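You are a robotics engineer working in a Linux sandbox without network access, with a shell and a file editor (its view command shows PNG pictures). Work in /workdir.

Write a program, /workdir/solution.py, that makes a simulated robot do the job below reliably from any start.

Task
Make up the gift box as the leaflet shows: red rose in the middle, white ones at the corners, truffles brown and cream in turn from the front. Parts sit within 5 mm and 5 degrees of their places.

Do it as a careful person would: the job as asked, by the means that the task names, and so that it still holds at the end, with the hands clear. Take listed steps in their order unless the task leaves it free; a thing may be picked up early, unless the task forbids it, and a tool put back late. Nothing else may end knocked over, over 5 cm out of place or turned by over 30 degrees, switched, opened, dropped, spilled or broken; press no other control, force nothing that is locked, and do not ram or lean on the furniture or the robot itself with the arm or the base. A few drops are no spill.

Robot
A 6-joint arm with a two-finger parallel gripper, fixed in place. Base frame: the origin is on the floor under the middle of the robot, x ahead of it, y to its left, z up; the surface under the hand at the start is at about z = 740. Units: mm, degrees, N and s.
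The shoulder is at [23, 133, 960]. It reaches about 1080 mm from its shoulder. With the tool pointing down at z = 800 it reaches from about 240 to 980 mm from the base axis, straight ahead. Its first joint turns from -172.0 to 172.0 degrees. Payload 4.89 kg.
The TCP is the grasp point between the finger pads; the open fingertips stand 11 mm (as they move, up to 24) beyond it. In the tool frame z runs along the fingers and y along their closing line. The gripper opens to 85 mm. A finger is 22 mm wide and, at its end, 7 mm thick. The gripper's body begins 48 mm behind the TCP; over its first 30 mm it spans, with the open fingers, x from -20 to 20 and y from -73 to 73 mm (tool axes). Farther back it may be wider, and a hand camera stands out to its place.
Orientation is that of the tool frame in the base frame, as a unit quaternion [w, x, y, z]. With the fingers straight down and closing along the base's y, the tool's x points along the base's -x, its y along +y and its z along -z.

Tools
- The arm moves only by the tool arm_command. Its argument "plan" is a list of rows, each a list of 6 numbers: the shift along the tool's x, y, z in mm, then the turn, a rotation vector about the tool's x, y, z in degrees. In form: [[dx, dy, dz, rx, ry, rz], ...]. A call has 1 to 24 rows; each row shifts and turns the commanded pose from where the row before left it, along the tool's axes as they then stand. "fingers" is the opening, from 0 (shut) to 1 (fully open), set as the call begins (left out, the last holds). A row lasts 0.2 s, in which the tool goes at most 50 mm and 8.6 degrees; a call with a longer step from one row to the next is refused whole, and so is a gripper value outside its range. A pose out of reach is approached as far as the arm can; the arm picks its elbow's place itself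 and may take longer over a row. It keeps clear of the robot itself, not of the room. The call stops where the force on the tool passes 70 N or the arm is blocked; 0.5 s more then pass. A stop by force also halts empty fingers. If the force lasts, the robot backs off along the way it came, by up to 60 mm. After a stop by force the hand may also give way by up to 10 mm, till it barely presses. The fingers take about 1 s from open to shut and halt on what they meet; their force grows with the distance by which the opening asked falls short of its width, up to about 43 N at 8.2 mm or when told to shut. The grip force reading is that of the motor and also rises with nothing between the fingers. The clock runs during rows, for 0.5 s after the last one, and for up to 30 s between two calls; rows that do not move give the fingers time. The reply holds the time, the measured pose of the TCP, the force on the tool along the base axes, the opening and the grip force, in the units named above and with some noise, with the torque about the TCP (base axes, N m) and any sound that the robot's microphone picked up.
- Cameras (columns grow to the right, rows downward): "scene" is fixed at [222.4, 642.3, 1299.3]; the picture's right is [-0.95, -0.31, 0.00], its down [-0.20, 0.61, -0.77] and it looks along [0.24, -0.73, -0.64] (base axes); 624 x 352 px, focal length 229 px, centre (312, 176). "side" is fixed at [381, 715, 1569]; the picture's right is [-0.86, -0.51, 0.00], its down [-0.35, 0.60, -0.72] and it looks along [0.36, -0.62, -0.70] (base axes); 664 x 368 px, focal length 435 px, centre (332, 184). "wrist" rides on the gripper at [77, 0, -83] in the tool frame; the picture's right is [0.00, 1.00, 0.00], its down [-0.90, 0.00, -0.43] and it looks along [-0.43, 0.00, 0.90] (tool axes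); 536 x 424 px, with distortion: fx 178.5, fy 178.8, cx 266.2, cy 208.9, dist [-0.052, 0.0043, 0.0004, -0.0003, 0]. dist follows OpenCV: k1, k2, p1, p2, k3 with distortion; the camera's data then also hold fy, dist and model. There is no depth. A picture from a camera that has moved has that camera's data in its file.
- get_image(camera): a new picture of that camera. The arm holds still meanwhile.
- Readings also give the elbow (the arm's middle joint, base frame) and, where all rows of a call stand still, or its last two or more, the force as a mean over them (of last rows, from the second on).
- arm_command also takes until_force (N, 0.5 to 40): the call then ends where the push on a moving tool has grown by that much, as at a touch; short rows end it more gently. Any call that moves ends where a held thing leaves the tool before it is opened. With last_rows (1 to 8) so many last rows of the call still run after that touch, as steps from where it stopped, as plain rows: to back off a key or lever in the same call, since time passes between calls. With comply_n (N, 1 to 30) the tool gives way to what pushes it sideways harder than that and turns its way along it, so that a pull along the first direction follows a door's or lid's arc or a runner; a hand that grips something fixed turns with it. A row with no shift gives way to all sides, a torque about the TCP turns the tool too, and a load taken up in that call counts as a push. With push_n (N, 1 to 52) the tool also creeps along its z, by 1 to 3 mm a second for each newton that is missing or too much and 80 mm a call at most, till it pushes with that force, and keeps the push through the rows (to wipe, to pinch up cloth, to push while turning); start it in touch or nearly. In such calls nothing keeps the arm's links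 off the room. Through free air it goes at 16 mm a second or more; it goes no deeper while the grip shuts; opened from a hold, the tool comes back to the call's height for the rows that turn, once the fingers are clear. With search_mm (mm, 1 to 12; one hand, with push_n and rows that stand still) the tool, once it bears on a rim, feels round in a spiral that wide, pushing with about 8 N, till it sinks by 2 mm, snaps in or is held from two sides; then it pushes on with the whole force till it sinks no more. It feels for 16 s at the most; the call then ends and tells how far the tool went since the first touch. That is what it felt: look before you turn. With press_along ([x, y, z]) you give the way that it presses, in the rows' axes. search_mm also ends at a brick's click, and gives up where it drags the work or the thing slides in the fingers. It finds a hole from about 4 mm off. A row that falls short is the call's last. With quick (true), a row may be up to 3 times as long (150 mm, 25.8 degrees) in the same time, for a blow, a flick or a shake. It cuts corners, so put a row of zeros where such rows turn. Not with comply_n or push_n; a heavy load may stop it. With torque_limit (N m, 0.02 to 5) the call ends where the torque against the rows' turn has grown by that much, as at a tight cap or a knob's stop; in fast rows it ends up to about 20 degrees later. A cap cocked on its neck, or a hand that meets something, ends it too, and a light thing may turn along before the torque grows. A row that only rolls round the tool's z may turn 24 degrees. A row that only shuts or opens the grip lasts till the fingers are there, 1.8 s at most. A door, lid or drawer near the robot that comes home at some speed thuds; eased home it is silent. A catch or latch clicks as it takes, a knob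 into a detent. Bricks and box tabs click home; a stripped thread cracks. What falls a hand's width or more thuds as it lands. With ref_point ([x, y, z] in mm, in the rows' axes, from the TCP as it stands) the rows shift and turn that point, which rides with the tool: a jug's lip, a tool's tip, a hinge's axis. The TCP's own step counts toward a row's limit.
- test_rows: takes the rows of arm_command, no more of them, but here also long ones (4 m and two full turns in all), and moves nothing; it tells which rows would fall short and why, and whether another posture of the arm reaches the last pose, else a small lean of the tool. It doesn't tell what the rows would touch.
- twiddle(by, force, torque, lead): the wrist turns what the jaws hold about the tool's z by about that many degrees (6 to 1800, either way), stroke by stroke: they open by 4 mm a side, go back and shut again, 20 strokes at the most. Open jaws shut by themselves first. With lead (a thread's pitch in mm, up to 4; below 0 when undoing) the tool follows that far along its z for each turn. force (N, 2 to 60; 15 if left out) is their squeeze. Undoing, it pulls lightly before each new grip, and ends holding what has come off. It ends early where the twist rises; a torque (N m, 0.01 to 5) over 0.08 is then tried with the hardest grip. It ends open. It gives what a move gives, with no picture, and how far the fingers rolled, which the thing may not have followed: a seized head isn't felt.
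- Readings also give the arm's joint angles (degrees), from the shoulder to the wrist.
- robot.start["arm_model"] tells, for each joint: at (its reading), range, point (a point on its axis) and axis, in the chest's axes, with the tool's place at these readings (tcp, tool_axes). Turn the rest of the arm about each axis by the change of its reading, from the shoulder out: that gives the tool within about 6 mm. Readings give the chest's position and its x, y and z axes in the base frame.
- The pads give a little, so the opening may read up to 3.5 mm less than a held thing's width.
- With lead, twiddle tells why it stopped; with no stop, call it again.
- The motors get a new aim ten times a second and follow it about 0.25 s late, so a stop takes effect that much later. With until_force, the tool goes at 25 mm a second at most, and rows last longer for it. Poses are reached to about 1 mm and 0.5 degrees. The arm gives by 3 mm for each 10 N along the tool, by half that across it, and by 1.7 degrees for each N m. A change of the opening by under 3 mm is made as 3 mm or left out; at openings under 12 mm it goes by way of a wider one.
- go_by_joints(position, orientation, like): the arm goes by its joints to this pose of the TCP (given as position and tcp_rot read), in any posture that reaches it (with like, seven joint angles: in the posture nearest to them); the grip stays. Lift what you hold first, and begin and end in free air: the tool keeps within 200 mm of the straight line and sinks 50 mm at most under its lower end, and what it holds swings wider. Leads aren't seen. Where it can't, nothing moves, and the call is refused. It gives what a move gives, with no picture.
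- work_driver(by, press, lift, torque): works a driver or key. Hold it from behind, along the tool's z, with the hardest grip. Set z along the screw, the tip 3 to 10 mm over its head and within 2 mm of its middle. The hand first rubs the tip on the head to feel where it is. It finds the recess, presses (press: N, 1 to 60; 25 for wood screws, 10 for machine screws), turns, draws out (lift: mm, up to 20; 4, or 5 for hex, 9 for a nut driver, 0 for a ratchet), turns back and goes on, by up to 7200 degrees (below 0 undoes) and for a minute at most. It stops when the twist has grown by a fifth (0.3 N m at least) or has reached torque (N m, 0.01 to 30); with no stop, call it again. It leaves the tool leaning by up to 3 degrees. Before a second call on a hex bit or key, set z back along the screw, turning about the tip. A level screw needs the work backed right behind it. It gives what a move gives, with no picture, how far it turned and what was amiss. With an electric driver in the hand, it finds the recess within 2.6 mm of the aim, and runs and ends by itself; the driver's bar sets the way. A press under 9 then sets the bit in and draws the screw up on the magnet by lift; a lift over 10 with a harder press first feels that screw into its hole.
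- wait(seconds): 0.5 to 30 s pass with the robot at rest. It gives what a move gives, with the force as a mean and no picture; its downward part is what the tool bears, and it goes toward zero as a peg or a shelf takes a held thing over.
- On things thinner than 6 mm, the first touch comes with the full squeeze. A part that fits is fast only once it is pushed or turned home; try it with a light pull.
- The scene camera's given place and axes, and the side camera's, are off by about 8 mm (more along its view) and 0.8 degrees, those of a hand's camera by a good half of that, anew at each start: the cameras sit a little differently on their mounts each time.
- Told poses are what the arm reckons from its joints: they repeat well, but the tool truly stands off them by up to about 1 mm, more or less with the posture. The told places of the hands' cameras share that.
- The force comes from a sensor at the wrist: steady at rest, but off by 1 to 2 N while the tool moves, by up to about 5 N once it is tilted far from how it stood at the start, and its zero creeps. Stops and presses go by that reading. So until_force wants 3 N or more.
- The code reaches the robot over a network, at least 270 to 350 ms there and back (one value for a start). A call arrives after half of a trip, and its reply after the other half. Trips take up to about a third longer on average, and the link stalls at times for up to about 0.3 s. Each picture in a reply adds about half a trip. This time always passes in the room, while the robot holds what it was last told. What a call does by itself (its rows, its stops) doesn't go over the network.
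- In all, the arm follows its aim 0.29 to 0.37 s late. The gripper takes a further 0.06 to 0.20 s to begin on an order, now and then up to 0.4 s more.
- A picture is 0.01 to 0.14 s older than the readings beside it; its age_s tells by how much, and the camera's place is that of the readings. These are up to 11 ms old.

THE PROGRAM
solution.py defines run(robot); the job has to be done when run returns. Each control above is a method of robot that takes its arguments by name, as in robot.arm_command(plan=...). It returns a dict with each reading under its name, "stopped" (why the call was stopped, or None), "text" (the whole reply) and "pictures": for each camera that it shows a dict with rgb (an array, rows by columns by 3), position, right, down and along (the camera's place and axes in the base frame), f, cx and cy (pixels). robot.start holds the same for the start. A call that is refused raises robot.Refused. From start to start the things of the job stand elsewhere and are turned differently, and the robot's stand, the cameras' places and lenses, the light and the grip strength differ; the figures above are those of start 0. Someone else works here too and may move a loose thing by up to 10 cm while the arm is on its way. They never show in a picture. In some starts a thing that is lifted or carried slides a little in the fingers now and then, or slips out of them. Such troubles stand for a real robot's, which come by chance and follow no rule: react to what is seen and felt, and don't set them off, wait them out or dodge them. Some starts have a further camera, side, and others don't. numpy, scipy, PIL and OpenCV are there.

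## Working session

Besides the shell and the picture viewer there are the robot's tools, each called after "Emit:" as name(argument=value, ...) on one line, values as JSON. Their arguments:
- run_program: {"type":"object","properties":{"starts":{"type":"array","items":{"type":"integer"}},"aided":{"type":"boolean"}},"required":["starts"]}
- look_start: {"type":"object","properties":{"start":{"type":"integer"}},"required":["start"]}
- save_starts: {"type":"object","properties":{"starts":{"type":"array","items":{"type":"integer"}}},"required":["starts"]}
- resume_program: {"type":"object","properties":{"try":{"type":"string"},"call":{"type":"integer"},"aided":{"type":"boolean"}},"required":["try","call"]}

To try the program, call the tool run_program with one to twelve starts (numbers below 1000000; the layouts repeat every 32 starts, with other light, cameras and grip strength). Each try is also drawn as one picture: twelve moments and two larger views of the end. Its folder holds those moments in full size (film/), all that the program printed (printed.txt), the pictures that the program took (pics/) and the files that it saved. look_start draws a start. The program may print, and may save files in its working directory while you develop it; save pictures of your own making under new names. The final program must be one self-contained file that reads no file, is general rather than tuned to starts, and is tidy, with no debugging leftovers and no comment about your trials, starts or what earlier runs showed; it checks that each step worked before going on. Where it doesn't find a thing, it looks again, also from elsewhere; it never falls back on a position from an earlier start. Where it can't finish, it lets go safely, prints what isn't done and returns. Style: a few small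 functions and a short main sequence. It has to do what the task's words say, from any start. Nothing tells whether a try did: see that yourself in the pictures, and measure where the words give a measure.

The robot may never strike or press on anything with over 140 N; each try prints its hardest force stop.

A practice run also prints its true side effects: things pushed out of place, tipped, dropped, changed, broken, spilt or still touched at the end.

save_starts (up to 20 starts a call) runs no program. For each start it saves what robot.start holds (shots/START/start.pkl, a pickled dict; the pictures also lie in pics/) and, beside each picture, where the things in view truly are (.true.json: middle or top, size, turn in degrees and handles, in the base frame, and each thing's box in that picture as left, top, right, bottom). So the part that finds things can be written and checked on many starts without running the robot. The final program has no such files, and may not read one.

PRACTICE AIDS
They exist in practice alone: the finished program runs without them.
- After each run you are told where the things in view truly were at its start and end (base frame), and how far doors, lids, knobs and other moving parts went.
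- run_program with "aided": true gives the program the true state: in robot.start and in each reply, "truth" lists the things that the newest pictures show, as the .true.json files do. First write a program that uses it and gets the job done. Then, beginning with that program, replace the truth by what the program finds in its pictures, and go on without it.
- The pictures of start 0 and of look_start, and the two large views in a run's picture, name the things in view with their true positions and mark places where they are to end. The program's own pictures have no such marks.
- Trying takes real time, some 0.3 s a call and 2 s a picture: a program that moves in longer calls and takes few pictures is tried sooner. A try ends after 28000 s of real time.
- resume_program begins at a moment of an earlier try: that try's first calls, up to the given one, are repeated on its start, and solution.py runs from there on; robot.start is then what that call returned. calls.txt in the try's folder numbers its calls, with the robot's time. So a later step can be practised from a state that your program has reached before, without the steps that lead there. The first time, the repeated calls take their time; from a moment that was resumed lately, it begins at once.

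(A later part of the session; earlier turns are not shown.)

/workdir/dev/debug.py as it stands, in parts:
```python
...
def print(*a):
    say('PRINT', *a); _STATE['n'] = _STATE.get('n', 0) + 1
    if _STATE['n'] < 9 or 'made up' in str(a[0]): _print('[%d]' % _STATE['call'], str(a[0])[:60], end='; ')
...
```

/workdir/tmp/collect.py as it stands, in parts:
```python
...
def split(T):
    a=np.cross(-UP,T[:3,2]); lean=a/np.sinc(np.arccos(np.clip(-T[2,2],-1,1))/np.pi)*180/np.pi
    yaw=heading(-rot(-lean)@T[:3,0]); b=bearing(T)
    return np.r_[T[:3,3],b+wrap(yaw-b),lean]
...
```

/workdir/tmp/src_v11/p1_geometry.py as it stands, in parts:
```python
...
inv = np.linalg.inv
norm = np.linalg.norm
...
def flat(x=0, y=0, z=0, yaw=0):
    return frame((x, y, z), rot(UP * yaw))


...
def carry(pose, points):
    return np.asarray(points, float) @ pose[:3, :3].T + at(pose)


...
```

Emit:
run_program(starts=[349,350,351,352,353,354,355,356,357,358,359,360], aided=false)

```text
start 349: the program ran to its end; ended at 1145 s after 549 calls; force stops 0; side effects: none; picture: runs/091_start349/film.png
truly, at the start (base frame, mm): wooden gift box middle [826.0, -19.0, 770.0], turned -89.0 degrees; plywood divider middle [651.0, -28.0, 771.0], turned -9.0 degrees; plastic liner middle [705.0, -273.0, 758.0], turned -82.0 degrees; foam bar middle [1016.0, -435.0, 762.0], turned -120.0 degrees; foam bar middle [1005.0, -235.0, 762.0], turned 4.0 degrees; foam bar middle [847.0, -437.0, 762.0], turned 0.0 degrees; short rose middle [802.0, 341.0, 795.0], turned -80.0 degrees; short rose middle [876.0, 356.0, 795.0], turned -40.0 degrees; short rose middle [754.0, 180.0, 795.0], turned 0.0 degrees; short rose middle [826.0, 194.0, 795.0], turned 40.0 degrees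; short rose middle [904.0, 205.0, 795.0], turned 80.0 degrees; short rose middle [724.0, 327.0, 795.0], turned 120.0 degrees; short rose middle [887.0, 280.0, 795.0], turned 160.0 degrees; short rose middle [739.0, 252.0, 795.0], turned -160.0 degrees; short rose middle [814.0, 266.0, 795.0], turned -120.0 degrees; truffle insert middle [677.0, -490.0, 765.0], turned -8.0 degrees
truly, at the end (base frame, mm): wooden gift box middle [826.0, -19.0, 770.0], turned -89.0 degrees; plywood divider middle [828.0, -75.0, 773.0], turned -89.0 degrees; plastic liner middle [826.0, 20.0, 766.0], turned -89.0 degrees; foam bar middle [824.0, 19.0, 774.0], turned -89.0 degrees; foam bar middle [880.0, 20.0, 774.0], turned 91.0 degrees; foam bar middle [770.0, 17.0, 774.0], turned 91.0 degrees; short rose middle [770.0, 74.0, 801.0], turned -30.0 degrees; short rose middle [770.0, 17.0, 801.0], turned -42.0 degrees; short rose middle [880.0, 78.0, 801.0], turned -25.0 degrees; short rose middle [824.0, -36.0, 801.0], turned -39.0 degrees; short rose middle [826.0, 19.0, 801.0], turned 142.0 degrees; short rose middle [824.0, 73.0, 801.0], turned 141.0 degrees; short rose middle [771.0, -40.0, 801.0], turned 146.0 degrees; short rose middle [881.0, 20.0, 801.0], turned 139.0 degrees; short rose middle [880.0, -36.0, 801.0], turned 149.0 degrees; truffle insert middle [828.0, -114.0, 773.0], turned -89.0 degrees
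The gift box is made up.

start 350: the program ran to its end; ended at 1060 s after 508 calls; force stops 0; side effects: none; picture: runs/091_start350/film.png
truly, at the start (base frame, mm): wooden gift box middle [684.0, -297.0, 770.0], turned -135.0 degrees; plywood divider middle [501.0, -239.0, 771.0], turned -69.0 degrees; plastic liner middle [397.0, -421.0, 758.0], turned -134.0 degrees; foam bar middle [596.0, -495.0, 762.0], turned -50.0 degrees; foam bar middle [568.0, -647.0, 762.0], turned 122.0 degrees; foam bar middle [484.0, -774.0, 762.0], turned -169.0 degrees; short rose middle [939.0, -43.0, 795.0], turned -150.0 degrees; short rose middle [979.0, -108.0, 795.0], turned -110.0 degrees; short rose middle [772.0, -53.0, 795.0], turned -70.0 degrees; short rose middle [809.0, -116.0, 795.0], turned -30.0 degrees; short rose middle [846.0, -186.0, 795.0], turned 10.0 degrees; short rose middle [900.0, 25.0, 795.0], turned 50.0 degrees; short rose middle [911.0, -144.0, 795.0], turned 90.0 degrees; short rose middle [835.0, -15.0, 795.0], turned 130.0 degrees; short rose middle [873.0, -80.0, 795.0], turned 170.0 degrees; truffle insert middle [216.0, -568.0, 765.0], turned -40.0 degrees
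truly, at the end (base frame, mm): wooden gift box middle [684.0, -297.0, 770.0], turned -135.0 degrees; plywood divider middle [644.0, -336.0, 773.0], turned -135.0 degrees; plastic liner middle [712.0, -269.0, 766.0], turned -135.0 degrees; foam bar middle [672.0, -230.0, 774.0], turned -135.0 degrees; foam bar middle [752.0, -309.0, 774.0], turned 45.0 degrees; foam bar middle [711.0, -270.0, 774.0], turned -135.0 degrees; short rose middle [631.0, -270.0, 801.0], turned 104.0 degrees; short rose middle [672.0, -231.0, 801.0], turned -86.0 degrees; short rose middle [792.0, -270.0, 801.0], turned -72.0 degrees; short rose middle [751.0, -306.0, 801.0], turned -87.0 degrees; short rose middle [710.0, -270.0, 801.0], turned -87.0 degrees; short rose middle [672.0, -312.0, 801.0], turned 101.0 degrees; short rose middle [711.0, -191.0, 801.0], turned 106.0 degrees; short rose middle [750.0, -231.0, 801.0], turned 95.0 degrees; short rose middle [711.0, -349.0, 801.0], turned 103.0 degrees; truffle insert middle [617.0, -364.0, 773.0], turned -135.0 degrees
The gift box is made up.

start 351: the program ran to its end; ended at 1138 s after 546 calls; force stops 0; side effects: none; picture: runs/091_start351/film.png
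truly, at the start (base frame, mm): wooden gift box middle [755.0, 115.0, 770.0], turned -87.0 degrees; plywood divider middle [602.0, 37.0, 771.0], turned -12.0 degrees; plastic liner middle [653.0, -157.0, 758.0], turned -92.0 degrees; foam bar middle [879.0, -101.0, 762.0], turned 8.0 degrees; foam bar middle [913.0, -187.0, 762.0], turned 4.0 degrees; foam bar middle [869.0, -365.0, 762.0], turned 30.0 degrees; short rose middle [791.0, 471.0, 795.0], turned -94.0 degrees; short rose middle [867.0, 468.0, 795.0], turned -54.0 degrees; short rose middle [706.0, 326.0, 795.0], turned -14.0 degrees; short rose middle [779.0, 322.0, 795.0], turned 26.0 degrees; short rose middle [857.0, 314.0, 795.0], turned 66.0 degrees; short rose middle [712.0, 476.0, 795.0], turned 106.0 degrees; short rose middle [859.0, 391.0, 795.0], turned 146.0 degrees; short rose middle [709.0, 400.0, 795.0], turned -174.0 degrees; short rose middle [785.0, 395.0, 795.0], turned -134.0 degrees; truffle insert middle [645.0, -364.0, 765.0], turned -23.0 degrees
truly, at the end (base frame, mm): wooden gift box middle [755.0, 115.0, 770.0], turned -87.0 degrees; plywood divider middle [759.0, 58.0, 773.0], turned -86.0 degrees; plastic liner middle [752.0, 153.0, 766.0], turned -87.0 degrees; foam bar middle [695.0, 150.0, 774.0], turned -87.0 degrees; foam bar middle [809.0, 155.0, 774.0], turned 93.0 degrees; foam bar middle [754.0, 153.0, 774.0], turned 93.0 degrees; short rose middle [692.0, 207.0, 801.0], turned -29.0 degrees; short rose middle [696.0, 150.0, 801.0], turned -44.0 degrees; short rose middle [807.0, 211.0, 801.0], turned -27.0 degrees; short rose middle [750.0, 211.0, 801.0], turned -39.0 degrees; short rose middle [756.0, 152.0, 801.0], turned 144.0 degrees; short rose middle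 [757.0, 96.0, 801.0], turned 148.0 degrees; short rose middle [699.0, 94.0, 801.0], turned 154.0 degrees; short rose middle [810.0, 154.0, 801.0], turned 142.0 degrees; short rose middle [812.0, 98.0, 801.0], turned 153.0 degrees; truffle insert middle [761.0, 20.0, 773.0], turned -87.0 degrees
foam bar: the part slipped out of the fingers
The gift box is made up.

start 352: the program ran to its end; ended at 1092 s after 516 calls; force stops 0; side effects: none; picture: runs/091_start352/film.png
truly, at the start (base frame, mm): wooden gift box middle [757.0, 39.0, 770.0], turned -90.0 degrees; plywood divider middle [603.0, 87.0, 771.0], turned 14.0 degrees; plastic liner middle [646.0, -205.0, 758.0], turned -91.0 degrees; foam bar middle [849.0, -140.0, 762.0], turned -1.0 degrees; foam bar middle [906.0, -274.0, 762.0], turned -30.0 degrees; foam bar middle [881.0, -438.0, 762.0], turned -51.0 degrees; short rose middle [760.0, 441.0, 795.0], turned -70.0 degrees; short rose middle [831.0, 469.0, 795.0], turned -30.0 degrees; short rose middle [740.0, 274.0, 795.0], turned 10.0 degrees; short rose middle [810.0, 300.0, 795.0], turned 50.0 degrees; short rose middle [884.0, 324.0, 795.0], turned 90.0 degrees; short rose middle [686.0, 414.0, 795.0], turned 130.0 degrees; short rose middle [855.0, 395.0, 795.0], turned 170.0 degrees; short rose middle [714.0, 343.0, 795.0], turned -150.0 degrees; short rose middle [785.0, 369.0, 795.0], turned -110.0 degrees; truffle insert middle [640.0, -478.0, 765.0], turned 133.0 degrees
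truly, at the end (base frame, mm): wooden gift box middle [757.0, 39.0, 770.0], turned -90.0 degrees; plywood divider middle [757.0, -18.0, 773.0], turned 90.0 degrees; plastic liner middle [758.0, 77.0, 766.0], turned -90.0 degrees; foam bar middle [702.0, 76.0, 774.0], turned 90.0 degrees; foam bar middle [815.0, 77.0, 774.0], turned -90.0 degrees; foam bar middle [757.0, 76.0, 774.0], turned -90.0 degrees; short rose middle [703.0, 132.0, 801.0], turned -29.0 degrees; short rose middle [700.0, 76.0, 801.0], turned -42.0 degrees; short rose middle [815.0, 134.0, 801.0], turned -27.0 degrees; short rose middle [755.0, 21.0, 801.0], turned -41.0 degrees; short rose middle [757.0, 76.0, 801.0], turned 148.0 degrees; short rose middle [757.0, 133.0, 801.0], turned 139.0 degrees; short rose middle [701.0, 19.0, 801.0], turned 146.0 degrees; short rose middle [816.0, 75.0, 801.0], turned 142.0 degrees; short rose middle [815.0, 20.0, 801.0], turned 148.0 degrees; truffle insert middle [758.0, -56.0, 773.0], turned -90.0 degrees
The gift box is made up.

start 353: the program ran to its end; ended at 1153 s after 532 calls; force stops 0; side effects: none; picture: runs/091_start353/film.png
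truly, at the start (base frame, mm): wooden gift box middle [732.0, -60.0, 770.0], turned -86.0 degrees; plywood divider middle [574.0, -88.0, 771.0], turned 1.0 degrees; plastic liner middle [577.0, -341.0, 758.0], turned -89.0 degrees; foam bar middle [802.0, -267.0, 762.0], turned -5.0 degrees; foam bar middle [862.0, -373.0, 762.0], turned -21.0 degrees; foam bar middle [824.0, -526.0, 762.0], turned -17.0 degrees; short rose middle [745.0, 351.0, 795.0], turned -79.0 degrees; short rose middle [819.0, 367.0, 795.0], turned -39.0 degrees; short rose middle [698.0, 190.0, 795.0], turned 1.0 degrees; short rose middle [771.0, 204.0, 795.0], turned 41.0 degrees; short rose middle [849.0, 216.0, 795.0], turned 81.0 degrees; short rose middle [667.0, 337.0, 795.0], turned 121.0 degrees; short rose middle [831.0, 291.0, 795.0], turned 161.0 degrees; short rose middle [683.0, 262.0, 795.0], turned -159.0 degrees; short rose middle [758.0, 276.0, 795.0], turned -119.0 degrees; truffle insert middle [592.0, -580.0, 765.0], turned 166.0 degrees
truly, at the end (base frame, mm): wooden gift box middle [732.0, -60.0, 770.0], turned -86.0 degrees; plywood divider middle [735.0, -115.0, 773.0], turned 94.0 degrees; plastic liner middle [730.0, -20.0, 766.0], turned -86.0 degrees; foam bar middle [673.0, -25.0, 774.0], turned 94.0 degrees; foam bar middle [785.0, -17.0, 774.0], turned -86.0 degrees; foam bar middle [729.0, -22.0, 774.0], turned 94.0 degrees; short rose middle [670.0, 31.0, 801.0], turned -25.0 degrees; short rose middle [674.0, -25.0, 801.0], turned -38.0 degrees; short rose middle [781.0, 40.0, 801.0], turned -23.0 degrees; short rose middle [734.0, -77.0, 801.0], turned -37.0 degrees; short rose middle [731.0, -22.0, 801.0], turned 145.0 degrees; short rose middle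 [726.0, 32.0, 801.0], turned 145.0 degrees; short rose middle [677.0, -82.0, 801.0], turned 154.0 degrees; short rose middle [785.0, -17.0, 801.0], turned 144.0 degrees; short rose middle [788.0, -74.0, 801.0], turned 153.0 degrees; truffle insert middle [738.0, -155.0, 773.0], turned -86.0 degrees
The gift box is made up.

start 354: the program ran to its end; ended at 1234 s after 610 calls; force stops 0; side effects: none; picture: runs/091_start354/film.png
truly, at the start (base frame, mm): wooden gift box middle [770.0, 48.0, 770.0], turned -91.0 degrees; plywood divider middle [614.0, 51.0, 771.0], turned 9.0 degrees; plastic liner middle [658.0, -242.0, 758.0], turned -89.0 degrees; foam bar middle [850.0, -155.0, 762.0], turned 0.0 degrees; foam bar middle [858.0, -245.0, 762.0], turned -2.0 degrees; foam bar middle [1016.0, -376.0, 762.0], turned 122.0 degrees; short rose middle [775.0, 394.0, 795.0], turned -85.0 degrees; short rose middle [850.0, 403.0, 795.0], turned -45.0 degrees; short rose middle [713.0, 237.0, 795.0], turned -5.0 degrees; short rose middle [787.0, 245.0, 795.0], turned 35.0 degrees; short rose middle [865.0, 249.0, 795.0], turned 75.0 degrees; short rose middle [696.0, 387.0, 795.0], turned 115.0 degrees; short rose middle [855.0, 326.0, 795.0], turned 155.0 degrees; short rose middle [705.0, 311.0, 795.0], turned -165.0 degrees; short rose middle [781.0, 318.0, 795.0], turned -125.0 degrees; truffle insert middle [743.0, -457.0, 765.0], turned -98.0 degrees
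truly, at the end (base frame, mm): wooden gift box middle [770.0, 48.0, 770.0], turned -91.0 degrees; plywood divider middle [769.0, -9.0, 773.0], turned 89.0 degrees; plastic liner middle [769.0, 89.0, 766.0], turned -90.0 degrees; foam bar middle [770.0, 87.0, 774.0], turned 90.0 degrees; foam bar middle [713.0, 90.0, 774.0], turned 90.0 degrees; foam bar middle [826.0, 88.0, 774.0], turned 90.0 degrees; short rose middle [714.0, 147.0, 801.0], turned -32.0 degrees; short rose middle [713.0, 89.0, 801.0], turned -42.0 degrees; short rose middle [827.0, 144.0, 801.0], turned -29.0 degrees; short rose middle [769.0, 31.0, 801.0], turned -42.0 degrees; short rose middle [773.0, 87.0, 801.0], turned 138.0 degrees; short rose middle [772.0, 142.0, 801.0], turned 139.0 degrees; short rose middle [712.0, 33.0, 801.0], turned 146.0 degrees; short rose middle [826.0, 87.0, 801.0], turned 138.0 degrees; short rose middle [827.0, 31.0, 801.0], turned 147.0 degrees; truffle insert middle [768.0, -47.0, 773.0], turned -91.0 degrees
foam bar: the grip missed the foam bar
The gift box is made up.

start 355: the program ran to its end; ended at 1043 s after 502 calls; force stops 0; side effects: none; picture: runs/091_start355/film.png
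truly, at the start (base frame, mm): wooden gift box middle [694.0, -20.0, 770.0], turned -92.0 degrees; plywood divider middle [551.0, 16.0, 771.0], turned -14.0 degrees; plastic liner middle [585.0, -277.0, 758.0], turned -95.0 degrees; foam bar middle [789.0, -213.0, 762.0], turned 0.0 degrees; foam bar middle [839.0, -350.0, 762.0], turned -4.0 degrees; foam bar middle [841.0, -542.0, 762.0], turned -118.0 degrees; short rose middle [722.0, 346.0, 795.0], turned -90.0 degrees; short rose middle [798.0, 347.0, 795.0], turned -50.0 degrees; short rose middle [645.0, 196.0, 795.0], turned -10.0 degrees; short rose middle [719.0, 196.0, 795.0], turned 30.0 degrees; short rose middle [798.0, 193.0, 795.0], turned 70.0 degrees; short rose middle [643.0, 346.0, 795.0], turned 110.0 degrees; short rose middle [795.0, 270.0, 795.0], turned 150.0 degrees; short rose middle [644.0, 270.0, 795.0], turned -170.0 degrees; short rose middle [720.0, 269.0, 795.0], turned -130.0 degrees; truffle insert middle [603.0, -578.0, 765.0], turned -90.0 degrees
truly, at the end (base frame, mm): wooden gift box middle [694.0, -20.0, 770.0], turned -92.0 degrees; plywood divider middle [692.0, -76.0, 773.0], turned -92.0 degrees; plastic liner middle [694.0, 19.0, 766.0], turned -92.0 degrees; foam bar middle [638.0, 20.0, 774.0], turned -92.0 degrees; foam bar middle [750.0, 17.0, 774.0], turned 88.0 degrees; foam bar middle [693.0, 18.0, 774.0], turned -91.0 degrees; short rose middle [641.0, 77.0, 801.0], turned -33.0 degrees; short rose middle [636.0, 21.0, 801.0], turned -44.0 degrees; short rose middle [753.0, 73.0, 801.0], turned -29.0 degrees; short rose middle [693.0, -38.0, 801.0], turned -44.0 degrees; short rose middle [696.0, 18.0, 801.0], turned 134.0 degrees; short rose middle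 [695.0, 72.0, 801.0], turned 138.0 degrees; short rose middle [635.0, -36.0, 801.0], turned 144.0 degrees; short rose middle [750.0, 16.0, 801.0], turned 137.0 degrees; short rose middle [748.0, -40.0, 801.0], turned 146.0 degrees; truffle insert middle [691.0, -115.0, 773.0], turned -91.0 degrees
insert: the insert is no longer there
The gift box is made up.

start 356: the program ran to its end; ended at 1311 s after 586 calls; force stops 0; side effects: none; picture: runs/091_start356/film.png
truly, at the start (base frame, mm): wooden gift box middle [831.0, 43.0, 770.0], turned -93.0 degrees; plywood divider middle [663.0, -9.0, 771.0], turned -18.0 degrees; plastic liner middle [701.0, -211.0, 758.0], turned -79.0 degrees; foam bar middle [875.0, -209.0, 762.0], turned 101.0 degrees; foam bar middle [821.0, -439.0, 762.0], turned -3.0 degrees; foam bar middle [974.0, -345.0, 762.0], turned -1.0 degrees; short rose middle [801.0, 387.0, 795.0], turned -92.0 degrees; short rose middle [877.0, 386.0, 795.0], turned -52.0 degrees; short rose middle [720.0, 239.0, 795.0], turned -12.0 degrees; short rose middle [794.0, 237.0, 795.0], turned 28.0 degrees; short rose middle [872.0, 232.0, 795.0], turned 68.0 degrees; short rose middle [722.0, 390.0, 795.0], turned 108.0 degrees; short rose middle [871.0, 309.0, 795.0], turned 148.0 degrees; short rose middle [721.0, 313.0, 795.0], turned -172.0 degrees; short rose middle [797.0, 310.0, 795.0], turned -132.0 degrees; truffle insert middle [702.0, -355.0, 765.0], turned -90.0 degrees
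truly, at the end (base frame, mm): wooden gift box middle [831.0, 43.0, 770.0], turned -94.0 degrees; plywood divider middle [829.0, -13.0, 773.0], turned -94.0 degrees; plastic liner middle [834.0, 82.0, 766.0], turned -93.0 degrees; foam bar middle [778.0, 85.0, 774.0], turned 86.0 degrees; foam bar middle [890.0, 79.0, 774.0], turned 87.0 degrees; foam bar middle [832.0, 82.0, 774.0], turned 86.0 degrees; short rose middle [781.0, 142.0, 801.0], turned -35.0 degrees; short rose middle [776.0, 85.0, 801.0], turned -46.0 degrees; short rose middle [894.0, 135.0, 801.0], turned -30.0 degrees; short rose middle [827.0, 28.0, 801.0], turned -44.0 degrees; short rose middle [834.0, 83.0, 801.0], turned 133.0 degrees; short rose middle [836.0, 137.0, 801.0], turned 136.0 degrees; short rose middle [773.0, 28.0, 801.0], turned 144.0 degrees; short rose middle [891.0, 77.0, 801.0], turned 135.0 degrees; short rose middle [886.0, 22.0, 801.0], turned 148.0 degrees; truffle insert middle [826.0, -52.0, 773.0], turned -94.0 degrees
liner: the box is not where it was
liner: the part slipped out of the fingers
The gift box is made up.

start 357: the program ran to its end; ended at 1051 s after 514 calls; force stops 0; side effects: none; picture: runs/091_start357/film.png
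truly, at the start (base frame, mm): wooden gift box middle [778.0, -75.0, 770.0], turned -98.0 degrees; plywood divider middle [591.0, -156.0, 771.0], turned 0.0 degrees; plastic liner middle [633.0, -374.0, 758.0], turned -87.0 degrees; foam bar middle [868.0, -295.0, 762.0], turned -13.0 degrees; foam bar middle [874.0, -419.0, 762.0], turned 0.0 degrees; foam bar middle [769.0, -619.0, 762.0], turned -91.0 degrees; short rose middle [787.0, 284.0, 795.0], turned -79.0 degrees; short rose middle [861.0, 301.0, 795.0], turned -39.0 degrees; short rose middle [742.0, 122.0, 795.0], turned 1.0 degrees; short rose middle [814.0, 137.0, 795.0], turned 41.0 degrees; short rose middle [892.0, 150.0, 795.0], turned 81.0 degrees; short rose middle [710.0, 269.0, 795.0], turned 121.0 degrees; short rose middle [874.0, 225.0, 795.0], turned 161.0 degrees; short rose middle [726.0, 194.0, 795.0], turned -159.0 degrees; short rose middle [801.0, 209.0, 795.0], turned -119.0 degrees; truffle insert middle [627.0, -538.0, 765.0], turned 82.0 degrees
truly, at the end (base frame, mm): wooden gift box middle [778.0, -75.0, 770.0], turned -98.0 degrees; plywood divider middle [770.0, -130.0, 773.0], turned 82.0 degrees; plastic liner middle [783.0, -36.0, 766.0], turned -98.0 degrees; foam bar middle [727.0, -28.0, 774.0], turned -98.0 degrees; foam bar middle [838.0, -45.0, 774.0], turned 82.0 degrees; foam bar middle [783.0, -37.0, 774.0], turned -98.0 degrees; short rose middle [736.0, 28.0, 801.0], turned -39.0 degrees; short rose middle [727.0, -29.0, 801.0], turned -48.0 degrees; short rose middle [847.0, 11.0, 801.0], turned -34.0 degrees; short rose middle [774.0, -91.0, 801.0], turned -45.0 degrees; short rose middle [785.0, -38.0, 801.0], turned 133.0 degrees; short rose middle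 [791.0, 17.0, 801.0], turned 132.0 degrees; short rose middle [719.0, -85.0, 801.0], turned 141.0 degrees; short rose middle [838.0, -44.0, 801.0], turned 131.0 degrees; short rose middle [829.0, -101.0, 801.0], turned 140.0 degrees; truffle insert middle [764.0, -168.0, 773.0], turned -99.0 degrees
The gift box is made up.

start 358: the program ran to its end; ended at 1067 s after 507 calls; force stops 0; side effects: none; picture: runs/091_start358/film.png
truly, at the start (base frame, mm): wooden gift box middle [707.0, -51.0, 770.0], turned -88.0 degrees; plywood divider middle [539.0, -98.0, 771.0], turned -6.0 degrees; plastic liner middle [584.0, -305.0, 758.0], turned -85.0 degrees; foam bar middle [810.0, -242.0, 762.0], turned -3.0 degrees; foam bar middle [821.0, -352.0, 762.0], turned -13.0 degrees; foam bar middle [782.0, -547.0, 762.0], turned -157.0 degrees; short rose middle [714.0, 297.0, 795.0], turned -97.0 degrees; short rose middle [789.0, 290.0, 795.0], turned -57.0 degrees; short rose middle [621.0, 157.0, 795.0], turned -17.0 degrees; short rose middle [695.0, 149.0, 795.0], turned 23.0 degrees; short rose middle [773.0, 137.0, 795.0], turned 63.0 degrees; short rose middle [636.0, 306.0, 795.0], turned 103.0 degrees; short rose middle [778.0, 214.0, 795.0], turned 143.0 degrees; short rose middle [629.0, 230.0, 795.0], turned -177.0 degrees; short rose middle [704.0, 221.0, 795.0], turned -137.0 degrees; truffle insert middle [600.0, -568.0, 765.0], turned -153.0 degrees
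truly, at the end (base frame, mm): wooden gift box middle [707.0, -51.0, 770.0], turned -88.0 degrees; plywood divider middle [710.0, -107.0, 773.0], turned -88.0 degrees; plastic liner middle [706.0, -11.0, 766.0], turned -88.0 degrees; foam bar middle [650.0, -14.0, 774.0], turned -88.0 degrees; foam bar middle [762.0, -10.0, 774.0], turned 92.0 degrees; foam bar middle [705.0, -12.0, 774.0], turned -88.0 degrees; short rose middle [763.0, -67.0, 801.0], turned 150.0 degrees; short rose middle [648.0, -13.0, 801.0], turned -39.0 degrees; short rose middle [651.0, -69.0, 801.0], turned -25.0 degrees; short rose middle [706.0, -66.0, 801.0], turned -41.0 degrees; short rose middle [705.0, -12.0, 801.0], turned 136.0 degrees; short rose middle [706.0, 42.0, 801.0], turned 141.0 degrees; short rose middle [648.0, 41.0, 801.0], turned 149.0 degrees; short rose middle [762.0, -11.0, 801.0], turned 142.0 degrees; short rose middle [759.0, 45.0, 801.0], turned 150.0 degrees; truffle insert middle [712.0, -146.0, 773.0], turned -87.0 degrees
liner: the liner is no longer there
The gift box is made up.

start 359: the program ran to its end; ended at 1131 s after 517 calls; force stops 0; side effects: none; picture: runs/091_start359/film.png
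truly, at the start (base frame, mm): wooden gift box middle [774.0, 66.0, 770.0], turned -102.0 degrees; plywood divider middle [592.0, 114.0, 771.0], turned -9.0 degrees; plastic liner middle [649.0, -248.0, 758.0], turned -81.0 degrees; foam bar middle [890.0, -169.0, 762.0], turned 4.0 degrees; foam bar middle [944.0, -324.0, 762.0], turned 124.0 degrees; foam bar middle [827.0, -412.0, 762.0], turned 92.0 degrees; short rose middle [784.0, 432.0, 795.0], turned -78.0 degrees; short rose middle [858.0, 449.0, 795.0], turned -38.0 degrees; short rose middle [740.0, 270.0, 795.0], turned 2.0 degrees; short rose middle [812.0, 285.0, 795.0], turned 42.0 degrees; short rose middle [890.0, 298.0, 795.0], turned 82.0 degrees; short rose middle [707.0, 417.0, 795.0], turned 122.0 degrees; short rose middle [871.0, 373.0, 795.0], turned 162.0 degrees; short rose middle [724.0, 342.0, 795.0], turned -158.0 degrees; short rose middle [798.0, 357.0, 795.0], turned -118.0 degrees; truffle insert middle [635.0, -431.0, 765.0], turned 113.0 degrees
truly, at the end (base frame, mm): wooden gift box middle [774.0, 66.0, 770.0], turned -102.0 degrees; plywood divider middle [763.0, 11.0, 773.0], turned -102.0 degrees; plastic liner middle [781.0, 104.0, 766.0], turned -102.0 degrees; foam bar middle [727.0, 114.0, 774.0], turned -102.0 degrees; foam bar middle [781.0, 102.0, 774.0], turned 79.0 degrees; foam bar middle [835.0, 92.0, 774.0], turned 78.0 degrees; short rose middle [739.0, 170.0, 801.0], turned -40.0 degrees; short rose middle [728.0, 114.0, 801.0], turned -55.0 degrees; short rose middle [848.0, 146.0, 801.0], turned -39.0 degrees; short rose middle [770.0, 49.0, 801.0], turned -53.0 degrees; short rose middle [783.0, 101.0, 801.0], turned 131.0 degrees; short rose middle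 [792.0, 158.0, 801.0], turned 127.0 degrees; short rose middle [716.0, 58.0, 801.0], turned 136.0 degrees; short rose middle [836.0, 89.0, 801.0], turned 127.0 degrees; short rose middle [823.0, 36.0, 801.0], turned 138.0 degrees; truffle insert middle [756.0, -28.0, 773.0], turned -102.0 degrees
The gift box is made up.

start 360: the program ran to its end; ended at 1107 s after 542 calls; force stops 0; side effects: none; picture: runs/091_start360/film.png
truly, at the start (base frame, mm): wooden gift box middle [609.0, -519.0, 770.0], turned -128.0 degrees; plywood divider middle [496.0, -396.0, 771.0], turned -69.0 degrees; plastic liner middle [296.0, -624.0, 758.0], turned -116.0 degrees; foam bar middle [494.0, -720.0, 762.0], turned -43.0 degrees; foam bar middle [411.0, -809.0, 762.0], turned -20.0 degrees; foam bar middle [388.0, -950.0, 762.0], turned 139.0 degrees; short rose middle [855.0, -261.0, 795.0], turned -137.0 degrees; short rose middle [908.0, -315.0, 795.0], turned -97.0 degrees; short rose middle [694.0, -309.0, 795.0], turned -57.0 degrees; short rose middle [745.0, -363.0, 795.0], turned -17.0 degrees; short rose middle [796.0, -422.0, 795.0], turned 23.0 degrees; short rose middle [801.0, -204.0, 795.0], turned 63.0 degrees; short rose middle [850.0, -366.0, 795.0], turned 103.0 degrees; short rose middle [746.0, -258.0, 795.0], turned 143.0 degrees; short rose middle [798.0, -313.0, 795.0], turned -177.0 degrees; truffle insert middle [168.0, -874.0, 765.0], turned -151.0 degrees
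truly, at the end (base frame, mm): wooden gift box middle [609.0, -519.0, 770.0], turned -128.0 degrees; plywood divider middle [574.0, -563.0, 773.0], turned -128.0 degrees; plastic liner middle [633.0, -488.0, 766.0], turned -128.0 degrees; foam bar middle [587.0, -454.0, 774.0], turned 52.0 degrees; foam bar middle [677.0, -524.0, 774.0], turned 52.0 degrees; foam bar middle [632.0, -489.0, 774.0], turned -127.0 degrees; short rose middle [620.0, -409.0, 801.0], turned -68.0 degrees; short rose middle [587.0, -455.0, 801.0], turned -80.0 degrees; short rose middle [712.0, -479.0, 801.0], turned -65.0 degrees; short rose middle [597.0, -532.0, 801.0], turned -77.0 degrees; short rose middle [631.0, -490.0, 801.0], turned 99.0 degrees; short rose middle [667.0, -444.0, 801.0], turned 103.0 degrees; short rose middle [552.0, -500.0, 801.0], turned 110.0 degrees; short rose middle [676.0, -525.0, 801.0], turned 101.0 degrees; short rose middle [642.0, -569.0, 801.0], turned 109.0 degrees; truffle insert middle [552.0, -594.0, 773.0], turned -128.0 degrees
The gift box is made up.
```

```bash
cd /workdir; ls runs/091_start349; ls runs/091_start349/film; ls runs/091_start349/pics | tail -8; ls dev tmp | head -150; cat src/p5_parts.py
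```

```text
calls.txt
film
film.png
pics
printed.txt
solution.py
00_0s.png
01_47s.png
02_99s.png
03_147s.png
04_208s.png
05_291s.png
06_360s.png
07_500s.png
08_690s.png
09_853s.png
10_997s.png
11_1145s.png
593_wrist.json
593_wrist.png
594_wrist.json
594_wrist.png
596_wrist.json
596_wrist.png
603_wrist.json
603_wrist.png
dev:
base.py
base2.py
cal1.py
debug.py
ds.py
ed.py
enters.py
final.py
geo.py
h.py
inhand.py
lib.py
mont.py
show.py
surv.py
surv2.py
v.py

tmp:
a.png
adlf.png
ai.png
an.py
an10.py
an2.py
an6.py
an7.py
an8.py
an9.py
b.png
b1.py
b2.py
c.png
c1.py
c10.py
c11.py
c12.py
c13.py
c2.py
c3.py
c4.py
c5.py
c6.py
c7.py
c8.py
c9.py
cap.py
col.py
collect.py
e.py
e1.py
e2.py
e3.py
e4.py
exp.py
exp1.py
final_v10.py
final_v11.py
h1.py
h2.py
hunt.py
inj.py
lg.sh
m.png
m0.npy
mk.sh
mounts.pkl
o1
o2
p.txt
pairs.pkl
par.sh
rot.py
s1.py
s10.py
s11.py
s12.py
s2.py
s3.py
s4.py
s5.py
s6.py
s7.py
s8.py
s9.py
slipped.py
src_v1
src_v10
src_v11
src_v2
src_v3
src_v4
src_v5
src_v6
src_v7
src_v8
src_v9
stems.pkl
t.py
t1.py
t10.py
t11.py
t12.py
t13.py
t14.py
t15.py
t16.py
t17.py
t18.py
t19.py
t1b.py
t2.py
t20.py
t21.py
t22.py
t23.py
t2b.py
t3.py
t30.py
t31.py
t32.py
t33.py
t34.py
t35.py
t36.py
t4.py
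t5.py
t6.py
t7.py
t8.py
t9.py
tones.pkl
v.png
w.png
x1.py
x2.py
x3.py
x4.py
x5.py
x6.py
x7.py
x8.py
# ---------------------------------------------------------------- the parts and the leaflet's steps
# The box's x runs to the right and its y to the back, as seen from its label.

WELLS = (-65.6, -26.8, 12.1, 50.9)      # along the insert, from the front
SLOT = 80.4                             # the card's place along the insert
ROWS = (-56, 0, 56)                     # the roses' grid
FLOOR = 8                               # the box's

BOX = Shape(rectangle(268, 194, 60, wall=60) + rectangle(252, 178, 60, way=-1)[::2], 60, (0, 0, 1), 'white')
PLATE = Shape(rectangle(230, 60, 4), 4, (0, 0, 1), 'white')
BOARD = Shape(rectangle(6, 175, 50), 50, (0, 1, 0), 'wood', inset=3, grain=2)
TRAY = Shape(rectangle(168, 174, 36, wall=36, corner=9), 36, (-1, 0, .8), 'black', twins=(flat(yaw=90),))
RIM = Shape(rectangle(168, 174, 36, corner=9, sides=(-X, Y, -Y)), 36, (-.33, -.33, -.33), 'black')
HOLES = [probe for x in ROWS for probe in circle(9, 43, -1, (x, 0), 8)]
FOAM = Shape(rectangle(159, 54, 44, wall=44) + HOLES, 44, (-.8, 1, -.2), 'green')
HOLE = Shape(circle(9, 45, -1, count=16), 45, FOAM.channel, 'green', spots=circle(17, 45))    # from a rose's place
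CUPS = [probe for y in WELLS for probe in circle(29, 38, -1, (0, y))]
GOLD = Shape(edge([28.5, -8, 38], X, 152, 38) + edge([-28.5, -8, 38], -X, 152, 38)
             + edge([0, -87, 38], -Y, 50, 38) + edge([0, 87, 50], Y, 50, 50)
             + edge([0, SLOT - 1.6, 50], Y, 50) + edge([0, SLOT + 1.6, 50], -Y, 50) + CUPS,
             38, (0, 1, -1), 'gold', period=360, inset=2.5, twins=(flat(y=WELLS[0] + WELLS[3], yaw=180),))
PAPER = Strip(rectangle(2, 55, 60), 60, None, 'pale', period=360, grain=.7)
HOLDER = [[x, y, 13.5] for x in range(-13, 48, 10) for y in range(-50, 51, 10)]     # its top, from the card in it
STAND = np.array(circle(60, 25))[:, :3]                                             # its top, round a rose in it


@dataclass(eq=False)
class Part:
    name: str
    shape: Shape
    foot: float             # its height over the table while it waits
    grips: list             # (x, y, yaw) of the hand on it
    depth: float            # of the fingertips below its top
    width: float            # between the fingers
    opening: float          # to take it
    closing: float          # the opening to ask for, which sets the squeeze
    release: float          # how far the fingers open to let go
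    sink: float             # how far the hand takes it down into the box or the part that takes it
    short: float            # how far short of that it may be felt to stop
    drop: float = 0         # how far it then slides by itself, where there's no room for the fingers
    lift: float = 100       # its height over the table while it's carried
    play: float = 5         # how far its top may be seen off its place
    boxed: Shape = None     # how it looks in the box, if different
    beside: tuple = ()      # a shape next to which it waits, and the places there
    block: Block = None     # its bulk, to find and lift it after a fall

    def __post_init__(self):
        self.boxed = self.boxed or self.shape

    def grasp(self, grip):
        """The hand's pose on the part."""
        return hand([*grip[:2], self.shape.top - self.depth + fingertip(self.width)], grip[2])

    def closing_for(self, strength):
        """A rose is easily crushed, so strong fingers close less far on it."""
        return self.closing + isinstance(self.shape, Head) * (strength - 23) / 10

    def holds(self):
        """All ways to hold its block, the usual ones among them."""
        usual = (inv(self.block.middle) @ self.grasp(grip) for grip in self.grips)
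        return [*self.block.holds(), *(Hold(pose, pose, self.width, self.opening, -8) for pose in usual)]


def truffle(name, channel, colour, dome, x):
    ring = Shape(circle(14.6, 30) + circle(9.6, 30, -1), 30, channel, colour, 1, spots=circle(4, 30), grain=1)
    return Part(name, ring, 3.5, [(0, 0, 90)], 16.5, 25.6, 38, 21, 6, sink=13, short=7, drop=3.5, lift=120,
                beside=(PLATE, flat(x), flat(-x)), block=Ball(dome))


def rose(colour, yaw, closing):
    head = Head(circle(50, 92, wall=25), 92, None, colour, spots=circle(10, 92) + circle(22, 92), grain=1.5)
    return Part(colour + ' rose', head, 5, [(0, 0, yaw)], 28, 34, 52, closing, 8, sink=45, short=15, lift=130)


DIVIDER = Part('divider', BOARD, 6, [(0, 0, 90)], 25, 6, 20, 0, 8, sink=52, short=20,
               boxed=replace(BOARD, channel=(1, 0, -1)), block=Block((175, 6, 50), 90))
LINER = Part('liner', TRAY, 0, [(82.6, 0, 90), (-82.6, 0, 90), (0, -85.6, 0), (0, 85.6, 0)], 17, 2.8, 20, 0, 11,
             sink=20, short=4, drop=32, play=8, boxed=RIM, block=Block((168, 174, 36), hollow=True))
BAR = Part('foam bar', FOAM, 0, [(0, 0, 0)], 17, 47.6, 62, 44, 10, sink=25, short=4, drop=23,
           boxed=replace(FOAM, edges=rectangle(159, 54, 44, sides=(X, -X)) + HOLES),
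           block=Block((159, 54, 44), 0, HOLES))
INSERT = Part('insert', GOLD, 0, [(0, -7.35, 180), (0, -7.35, 0)], 14, 16.4, 30, 0, 11, sink=52, short=20,
              block=Block((174, 57, 38), 90, CUPS, topsy=False))
CARD = Part('card', PAPER, 6.5, [(0, 0, 90), (0, 0, -90)], 20, 1.6, 20, 0, 12, sink=12, short=10, lift=120, play=2.5,
            boxed=Shape(edge([.8, 0, 60], X, 50), 60, (0, 0, 1), 'pale', inset=3),
            beside=(BOARD, flat(-33)))
BROWN = truffle('brown truffle', (1, 0, -.8), 'brown', 'brown', 29)
CREAM = truffle('cream truffle', (0, -.5, -.5), 'pale', 'cream', 87)
RED, WHITE, PINK = rose('red', 2, 28.2), rose('white', 7, 28.6), rose('pink', 2, 27.5)


@dataclass(eq=False)
class Step:
    part: Part
    place: np.ndarray       # on its base
    base: 'Step' = None     # the step whose part takes it; the box if None
    way: tuple = ()         # poses on its base through which it goes in, if not straight down


def tuck(row):
    """A bar's way into the loose liner: the left end dips in and draws the liner up to it, then the right follows."""
    marks = (4, .95, 62, 8), (4, .95, 40, 8), (-4.2, .95, 40, 8), (-4.2, .95, 27, 0), (1.5, 1, 27, 0)
    return [nudge([x, share * row, z, 0, -tilt, 0]) for x, share, z, tilt in marks]


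def leaflet():
    liner, insert = Step(LINER, flat(-38.3, 0, FLOOR)), Step(INSERT, flat(95, 0, FLOOR))
    bars = {row: Step(BAR, flat(0, row, 4), liner, tuck(row)) for row in sorted(ROWS, key=abs, reverse=True)}
    truffles = [Step(part, flat(0, y, 22), insert) for part, y in zip((BROWN, CREAM, BROWN, CREAM), WELLS)]
    card = Step(CARD, flat(-1.2, SLOT, 38, 90), insert)
    roses = [Step(part, flat(x, 0, -1, 45), bars[row]) for off_middle, part in ((0, RED), (2, WHITE), (1, PINK))
             for row in ROWS[::-1] for x in ROWS if np.count_nonzero([x, row]) == off_middle]
    return [Step(DIVIDER, flat(56, 0, FLOOR)), liner, *bars.values(), insert, *truffles, card, *roses]
```

```bash
cd /workdir && cat dev/final.py; echo ----; cat dev/mont.py; echo ---; cat runs/091_start349/printed.txt | head; python3 - <<'P'
from PIL import Image
import glob
for f in sorted(glob.glob('runs/091_start349/film/*'))[-1:]+['runs/091_start349/film.png']: print(f, Image.open(f).size)
P
```

```text
exec(open('dev/lib.py').read())
# final.py runs... : the last aided truth, in the box's frame
for run in sys.argv[1:]:
  for d in sorted(glob.glob(f'runs/{run}*')):
    P=pk(d[5:])[1]; T=P[max(P)]['truth']; b=[t for t in T if 'gift box' in t['name']][0]; B=inv(flat(*b['centre'][:2],740,b['yaw']))
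    out=[]
    for t in T:
        p=carry(B,t['centre']); n=t['name'].split()[-1]
        if n=='box': continue
        if n=='rose':
            g=np.array([-38.3,0])+56*np.round((p[:2]-[-38.3,0])/56); out.append('r%+.0f%+.0f z%d t%d'%(*(p[:2]-g),p[2],t['tilt']))
        else: out.append('%s%.0f,%.0f z%d y%.0f t%d'%(n[0].upper(),*p,wrap(t['yaw']-b['yaw'],180),t['tilt']))
    print(d[-3:],' '.join(out))
----
import sys,cv2,numpy as np
def mont(ims,cols,out,scale=1,labels=None):
    h=max(i.shape[0] for i in ims); w=max(i.shape[1] for i in ims)
    rows=(len(ims)+cols-1)//cols
    M=np.zeros((rows*h,cols*w,3),np.uint8)
    for k,i in enumerate(ims):
        if i.ndim==2: i=cv2.cvtColor(i,cv2.COLOR_GRAY2BGR)
        i=i.copy()
        if labels: cv2.putText(i,str(labels[k]),(4,16),0,0.55,(0,255,255),2)
        r,c=divmod(k,cols); M[r*h:r*h+i.shape[0],c*w:c*w+i.shape[1]]=i
    if scale!=1: M=cv2.resize(M,None,fx=scale,fy=scale,interpolation=cv2.INTER_AREA if scale<1 else cv2.INTER_CUBIC)
    cv2.imwrite(out,M)
if __name__=='__main__':
    out=sys.argv[1]; cols=int(sys.argv[2]); sc=float(sys.argv[3])
    mont([cv2.imread(f) for f in sys.argv[4:]],cols,out,sc,[f.split('/')[1][-8:]+' '+f.split('/')[-1][:-4] for f in sys.argv[4:]])
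---
The gift box is made up.
runs/091_start349/film/11_1145s.png (640, 400)
runs/091_start349/film.png (1280, 1000)
```

```bash
cd /workdir && cat > tmp/chk091.py <<'P'
import sys; sys.path.insert(0,'dev')
from lib import *
from mont import mont
import json
D={
349:"826 -19 -89|828 -75 -89|826 20 -89|824 19 -89|880 20 91|770 17 91|828 -114 -89|770 74 770 17 880 78 824 -36 826 19 824 73 771 -40 881 20 880 -36",
350:"684 -297 -135|644 -336 -135|712 -269 -135|672 -230 -135|752 -309 45|711 -270 -135|617 -364 -135|631 -270 672 -231 792 -270 751 -306 710 -270 672 -312 711 -191 750 -231 711 -349",
351:"755 115 -87|759 58 -86|752 153 -87|695 150 -87|809 155 93|754 153 93|761 20 -87|692 207 696 150 807 211 750 211 756 152 757 96 699 94 810 154 812 98",
352:"757 39 -90|757 -18 90|758 77 -90|702 76 90|815 77 -90|757 76 -90|758 -56 -90|703 132 700 76 815 134 755 21 757 76 757 133 701 19 816 75 815 20",
353:"732 -60 -86|735 -115 94|730 -20 -86|673 -25 94|785 -17 -86|729 -22 94|738 -155 -86|670 31 674 -25 781 40 734 -77 731 -22 726 32 677 -82 785 -17 788 -74",
354:"770 48 -91|769 -9 89|769 89 -90|770 87 90|713 90 90|826 88 90|768 -47 -91|714 147 713 89 827 144 769 31 773 87 772 142 712 33 826 87 827 31",
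355:"694 -20 -92|692 -76 -92|694 19 -92|638 20 -92|750 17 88|693 18 -91|691 -115 -91|641 77 636 21 753 73 693 -38 696 18 695 72 635 -36 750 16 748 -40",
356:"831 43 -94|829 -13 -94|834 82 -93|778 85 86|890 79 87|832 82 86|826 -52 -94|781 142 776 85 894 135 827 28 834 83 836 137 773 28 891 77 886 22",
357:"778 -75 -98|770 -130 82|783 -36 -98|727 -28 -98|838 -45 82|783 -37 -98|764 -168 -99|736 28 727 -29 847 11 774 -91 785 -38 791 17 719 -85 838 -44 829 -101",
358:"707 -51 -88|710 -107 -88|706 -11 -88|650 -14 -88|762 -10 92|705 -12 -88|712 -146 -87|763 -67 648 -13 651 -69 706 -66 705 -12 706 42 648 41 762 -11 759 45",
359:"774 66 -102|763 11 -102|781 104 -102|727 114 -102|781 102 79|835 92 78|756 -28 -102|739 170 728 114 848 146 770 49 783 101 792 158 716 58 836 89 823 36",
360:"609 -519 -128|574 -563 -128|633 -488 -128|587 -454 52|677 -524 52|632 -489 -127|552 -594 -128|620 -409 587 -455 712 -479 597 -532 631 -490 667 -444 552 -500 676 -525 642 -569"}
for s,t in D.items():
    v=[np.array(p.split(),float) for p in t.split('|')]; B=flat(*v[0][:2],740,v[0][2]); I=inv(B)
    loc=lambda p: carry(I,[p[0],p[1],740])[:2]
    grid=lambda p: np.array([-38.3,0])+56*np.round((p-[-38.3,0])/56)
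    e=[norm(loc(v[1])-[56,0]),norm(loc(v[2])-[-38.3,0]),max(norm(loc(p)-grid(loc(p))) for p in v[3:6]),norm(loc(v[6])-[95,0])]
    R=[loc(p) for p in v[7].reshape(-1,2)]
    kinds=''.join('RPW'[int(np.count_nonzero(np.round((p-[-38.3,0])/56)))] for p in R)
    print(s,'div %.1f liner %.1f bars %.1f insert %.1f'%tuple(e),'roses %.1f'%max(norm(p-grid(p)) for p in R),'turn',max(abs((p[2]-v[0][2]+90)%180-90) for p in v[1:7]),'insert turn',v[6][2]-v[0][2],kinds,len({tuple(grid(p)) for p in R}))
P
python3 tmp/chk091.py; sed -n 1,60p dev/lib.py | cut -c1-170; grep -n "def top_view" -A16 src/p2_vision.py; grep -n "class View" -A22 src/p2_vision.py; cat runs/091_start349/pics/603_wrist.json
```

```text
349 div 1.0 liner 1.0 bars 1.5 insert 0.3 roses 2.4 turn 0.0 insert turn 0.0 WPWPRPWPW 9
350 div 0.7 liner 1.3 bars 1.4 insert 0.2 roses 3.5 turn 0.0 insert turn 0.0 WPWPRPWPW 9
351 div 1.5 liner 1.0 bars 2.1 insert 1.0 roses 3.3 turn 1.0 insert turn 0.0 WPWPRPWPW 9
352 div 1.0 liner 1.0 bars 2.0 insert 1.0 roses 3.8 turn 0.0 insert turn 0.0 WPWPRPWPW 9
353 div 1.3 liner 1.9 bars 0.9 insert 0.7 roses 2.1 turn 0.0 insert turn 0.0 WPWPRPWPW 9
354 div 1.0 liner 3.2 bars 3.2 insert 0.3 roses 4.1 turn 1.0 insert turn 0.0 WPWPRPWPW 9
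355 div 0.1 liner 1.5 bars 2.4 insert 0.3 roses 3.5 turn 1.0 insert turn 1.0 WPWPRPWPW 9
356 div 1.9 liner 0.9 bars 1.9 insert 1.6 roses 3.8 turn 1.0 insert turn 0.0 WPWPRPWPW 9
357 div 0.5 liner 1.1 bars 1.5 insert 1.3 roses 2.2 turn 1.0 insert turn -1.0 WPWPRPWPW 9
358 div 1.0 liner 1.8 bars 1.0 insert 1.7 roses 3.1 turn 1.0 insert turn 1.0 WPWPRPWPW 9
359 div 0.7 liner 1.1 bars 1.8 insert 2.1 roses 2.9 turn 1.0 insert turn 0.0 WPWPRPWPW 9
360 div 0.5 liner 0.9 bars 1.5 insert 1.5 roses 3.2 turn 1.0 insert turn 0.0 WPWPRPWPW 9
import sys,glob,pickle,time
sys.path.insert(0,'/workdir/dev')
for f in sorted(glob.glob('/workdir/src/p[0-9]_*.py')): exec(compile(open(f).read(),f,'exec'))
from ds import LOGS,log,mont
np.set_printoptions(precision=2,suppress=True,linewidth=160)
def tpose(t): return flat(*t['centre'][:2],t['foot_top_z'][0],t['yaw'])
def draw(view,shape,pose,im=None,s=2,col=(0,255,255)):
    if im is None: im=cv2.resize(view.rgb[...,::-1].clip(0,255).astype(np.uint8),None,fx=s,fy=s,interpolation=cv2.INTER_CUBIC)
    if shape is None: return im
    t=Trace(view,shape,pose,1.5); P=carry(pose,t.points); ok=(abs(t.misfit(pose))<1)&(t.strength>.5)
    for u,o,se in zip(view.project(P),ok,t.seen): cv2.circle(im,tuple(((u+.5)*s-.5).round().astype(int)),1,col if o else (0,0,255) if se else (255,0,0),-1)
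    return im
import json
def old(run,pic,gap=30):
    f=glob.glob(f'/workdir/runs/{run}_*/pics/{pic:03d}_wrist.png')[0]; c=json.load(open(f[:-4]+'.json')); c['rgb']=cv2.imread(f)[...,::-1].copy(); c['dist']=np.array(c['d
    v=View(c,np.eye(4),gap,nudge(np.load('/workdir/tmp/m0.npy')))
    C=frame([77,0,-83],np.array([[0,1,0],[-.903,0,-.43],[-.43,0,.903]]).T); v.tool=v.told@inv(C); return v
def rect(v,plane,r,g=.2,grid=10,crop=None):
    rgb,_=v.top_view(plane,r,g); im=np.ascontiguousarray(rgb[::-1,:,::-1].clip(0,255).astype(np.uint8)); c=im.shape[0]//2
    for x in range(-200,201,grid):
        for y in range(-200,201,grid): cv2.drawMarker(im,(int(round(c+x/g)),int(round(c-y/g))),(0,0,255) if x==0 or y==0 else (255,0,0),0,4)
    return im if crop is None else im[c-int(crop/g):c+int(crop/g)]
_PK={}
def pk(run):
    d=glob.glob(f'/workdir/runs/{run}*')[0]
    if d not in _PK: _PK[d]=pickle.load(open(d+'/pics.pkl','rb'))
    return d,_PK[d]
def vw(run,n,bal=1):
    d,P=pk(run); r=P[n]; f=sorted(glob.glob(f'{d}/pics/*_wrist.png'),key=lambda f:int(f.split('/')[-1].split('_')[0]))[list(P).index(n)-len(P)]; c=json.load(open(f[:-4]+'
    return View(c,r['tool'],r['gap'],r['mount'],gains(run) if bal else 1),r
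_G={}
def gains(run):
    d,P=pk(run)
    if d not in _G:
        ks=sorted(P); _G[d]=P[ks[-1]].get('gains')
        if _G[d] is None:
            box=P[ks[10]]['box']; T=[]
            for n in ks[1:7]:
                v,r=vw(run,n,0); v.pose=v.told@P[ks[10]]['mount']; T.append(v.pixels(v.project(carry(box,BOX.patches))))
            _G[d]=(PAINT/np.median(np.vstack(T),axis=0))**1.2
    return _G[d]
100:    def top_view(self, plane, radius, grain):
101-        """The picture laid onto a square of a plane: colours, which are seen, and their places in the plane."""
102-        steps = np.arange(-round(radius / grain), round(radius / grain) + 1) * grain
103-        places = np.dstack(np.meshgrid(steps, steps, 0))
104-        points = carry(plane, places)
105-        return self.pixels(self.project(points)), self.sees(points), places
106-
107-
108-class Trace:
109-    """The picture's edges next to those of a shape. A wall that faces the camera ends at its foot."""
110-
111-    def __init__(self, view, shape, pose, window):
112-        facing = ((at(inv(pose) @ view.pose) - shape.points) * shape.normals).sum(1) > 0
113-        self.view, self.points = view, shape.points - np.outer(shape.walls * facing, UP)
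114-        self.seen = view.sees(carry(pose, self.points))
115-        uv = view.project(carry(pose, self.points))
116-        along = view.project(carry(pose, self.points + .5 * np.cross(UP, shape.normals))) - uv
57:class View:
58-    """One picture of the wrist camera, with the hand's pose and opening."""
59-
60-    def __init__(self, picture, tool, gap, mount, gains):
61-        self.rgb = blur(picture['rgb'] * gains, .6)
62-        self.covered = np.zeros(self.rgb.shape[:2], np.uint8)
63-        axes = rot(rotvec(np.array([picture[k] for k in ('right', 'down', 'along')]).T))
64-        self.told = frame(picture['position'], axes)
65-        self.pose, self.tool, self.gap = self.told @ mount, tool, gap
66-        self.focal = np.array([picture['f'], picture['fy']])
67-        self.middle = np.array([picture['cx'], picture['cy']])
68-        self.dist = picture['dist']
69-
70-    def project(self, points):
71-        local = carry(inv(self.pose), points)
72-        xy = np.clip(local[..., :2] / np.maximum(local[..., 2:], 1), -3, 3)
73-        k1, k2, p1, p2, k3 = self.dist
74-        r2 = (xy ** 2).sum(-1, keepdims=True)
75-        scale = 1 + r2 * (k1 + r2 * (k2 + r2 * k3)) + 2 * (p1 * xy[..., 1:] + p2 * xy[..., :1])
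76-        return (xy * scale + r2 * [p2, p1]) * self.focal + self.middle
77-
78-    def pixels(self, uv):
79-        rows = uv.reshape(len(uv), -1, 2).astype(np.float32)
{"position": [756.7, 28.2, 1042.5], "right": [0.6737, 0.7391, -0.0019], "down": [0.6679, -0.6078, 0.4295], "along": [0.3162, -0.2906, -0.9031], "f": 178.5, "cx": 266.2, "cy": 208.9, "fy": 178.8, "dist": [-0.052, 0.0043, 0.0004, -0.0003, 0], "model": "radial", "age_s": 0.042}
```

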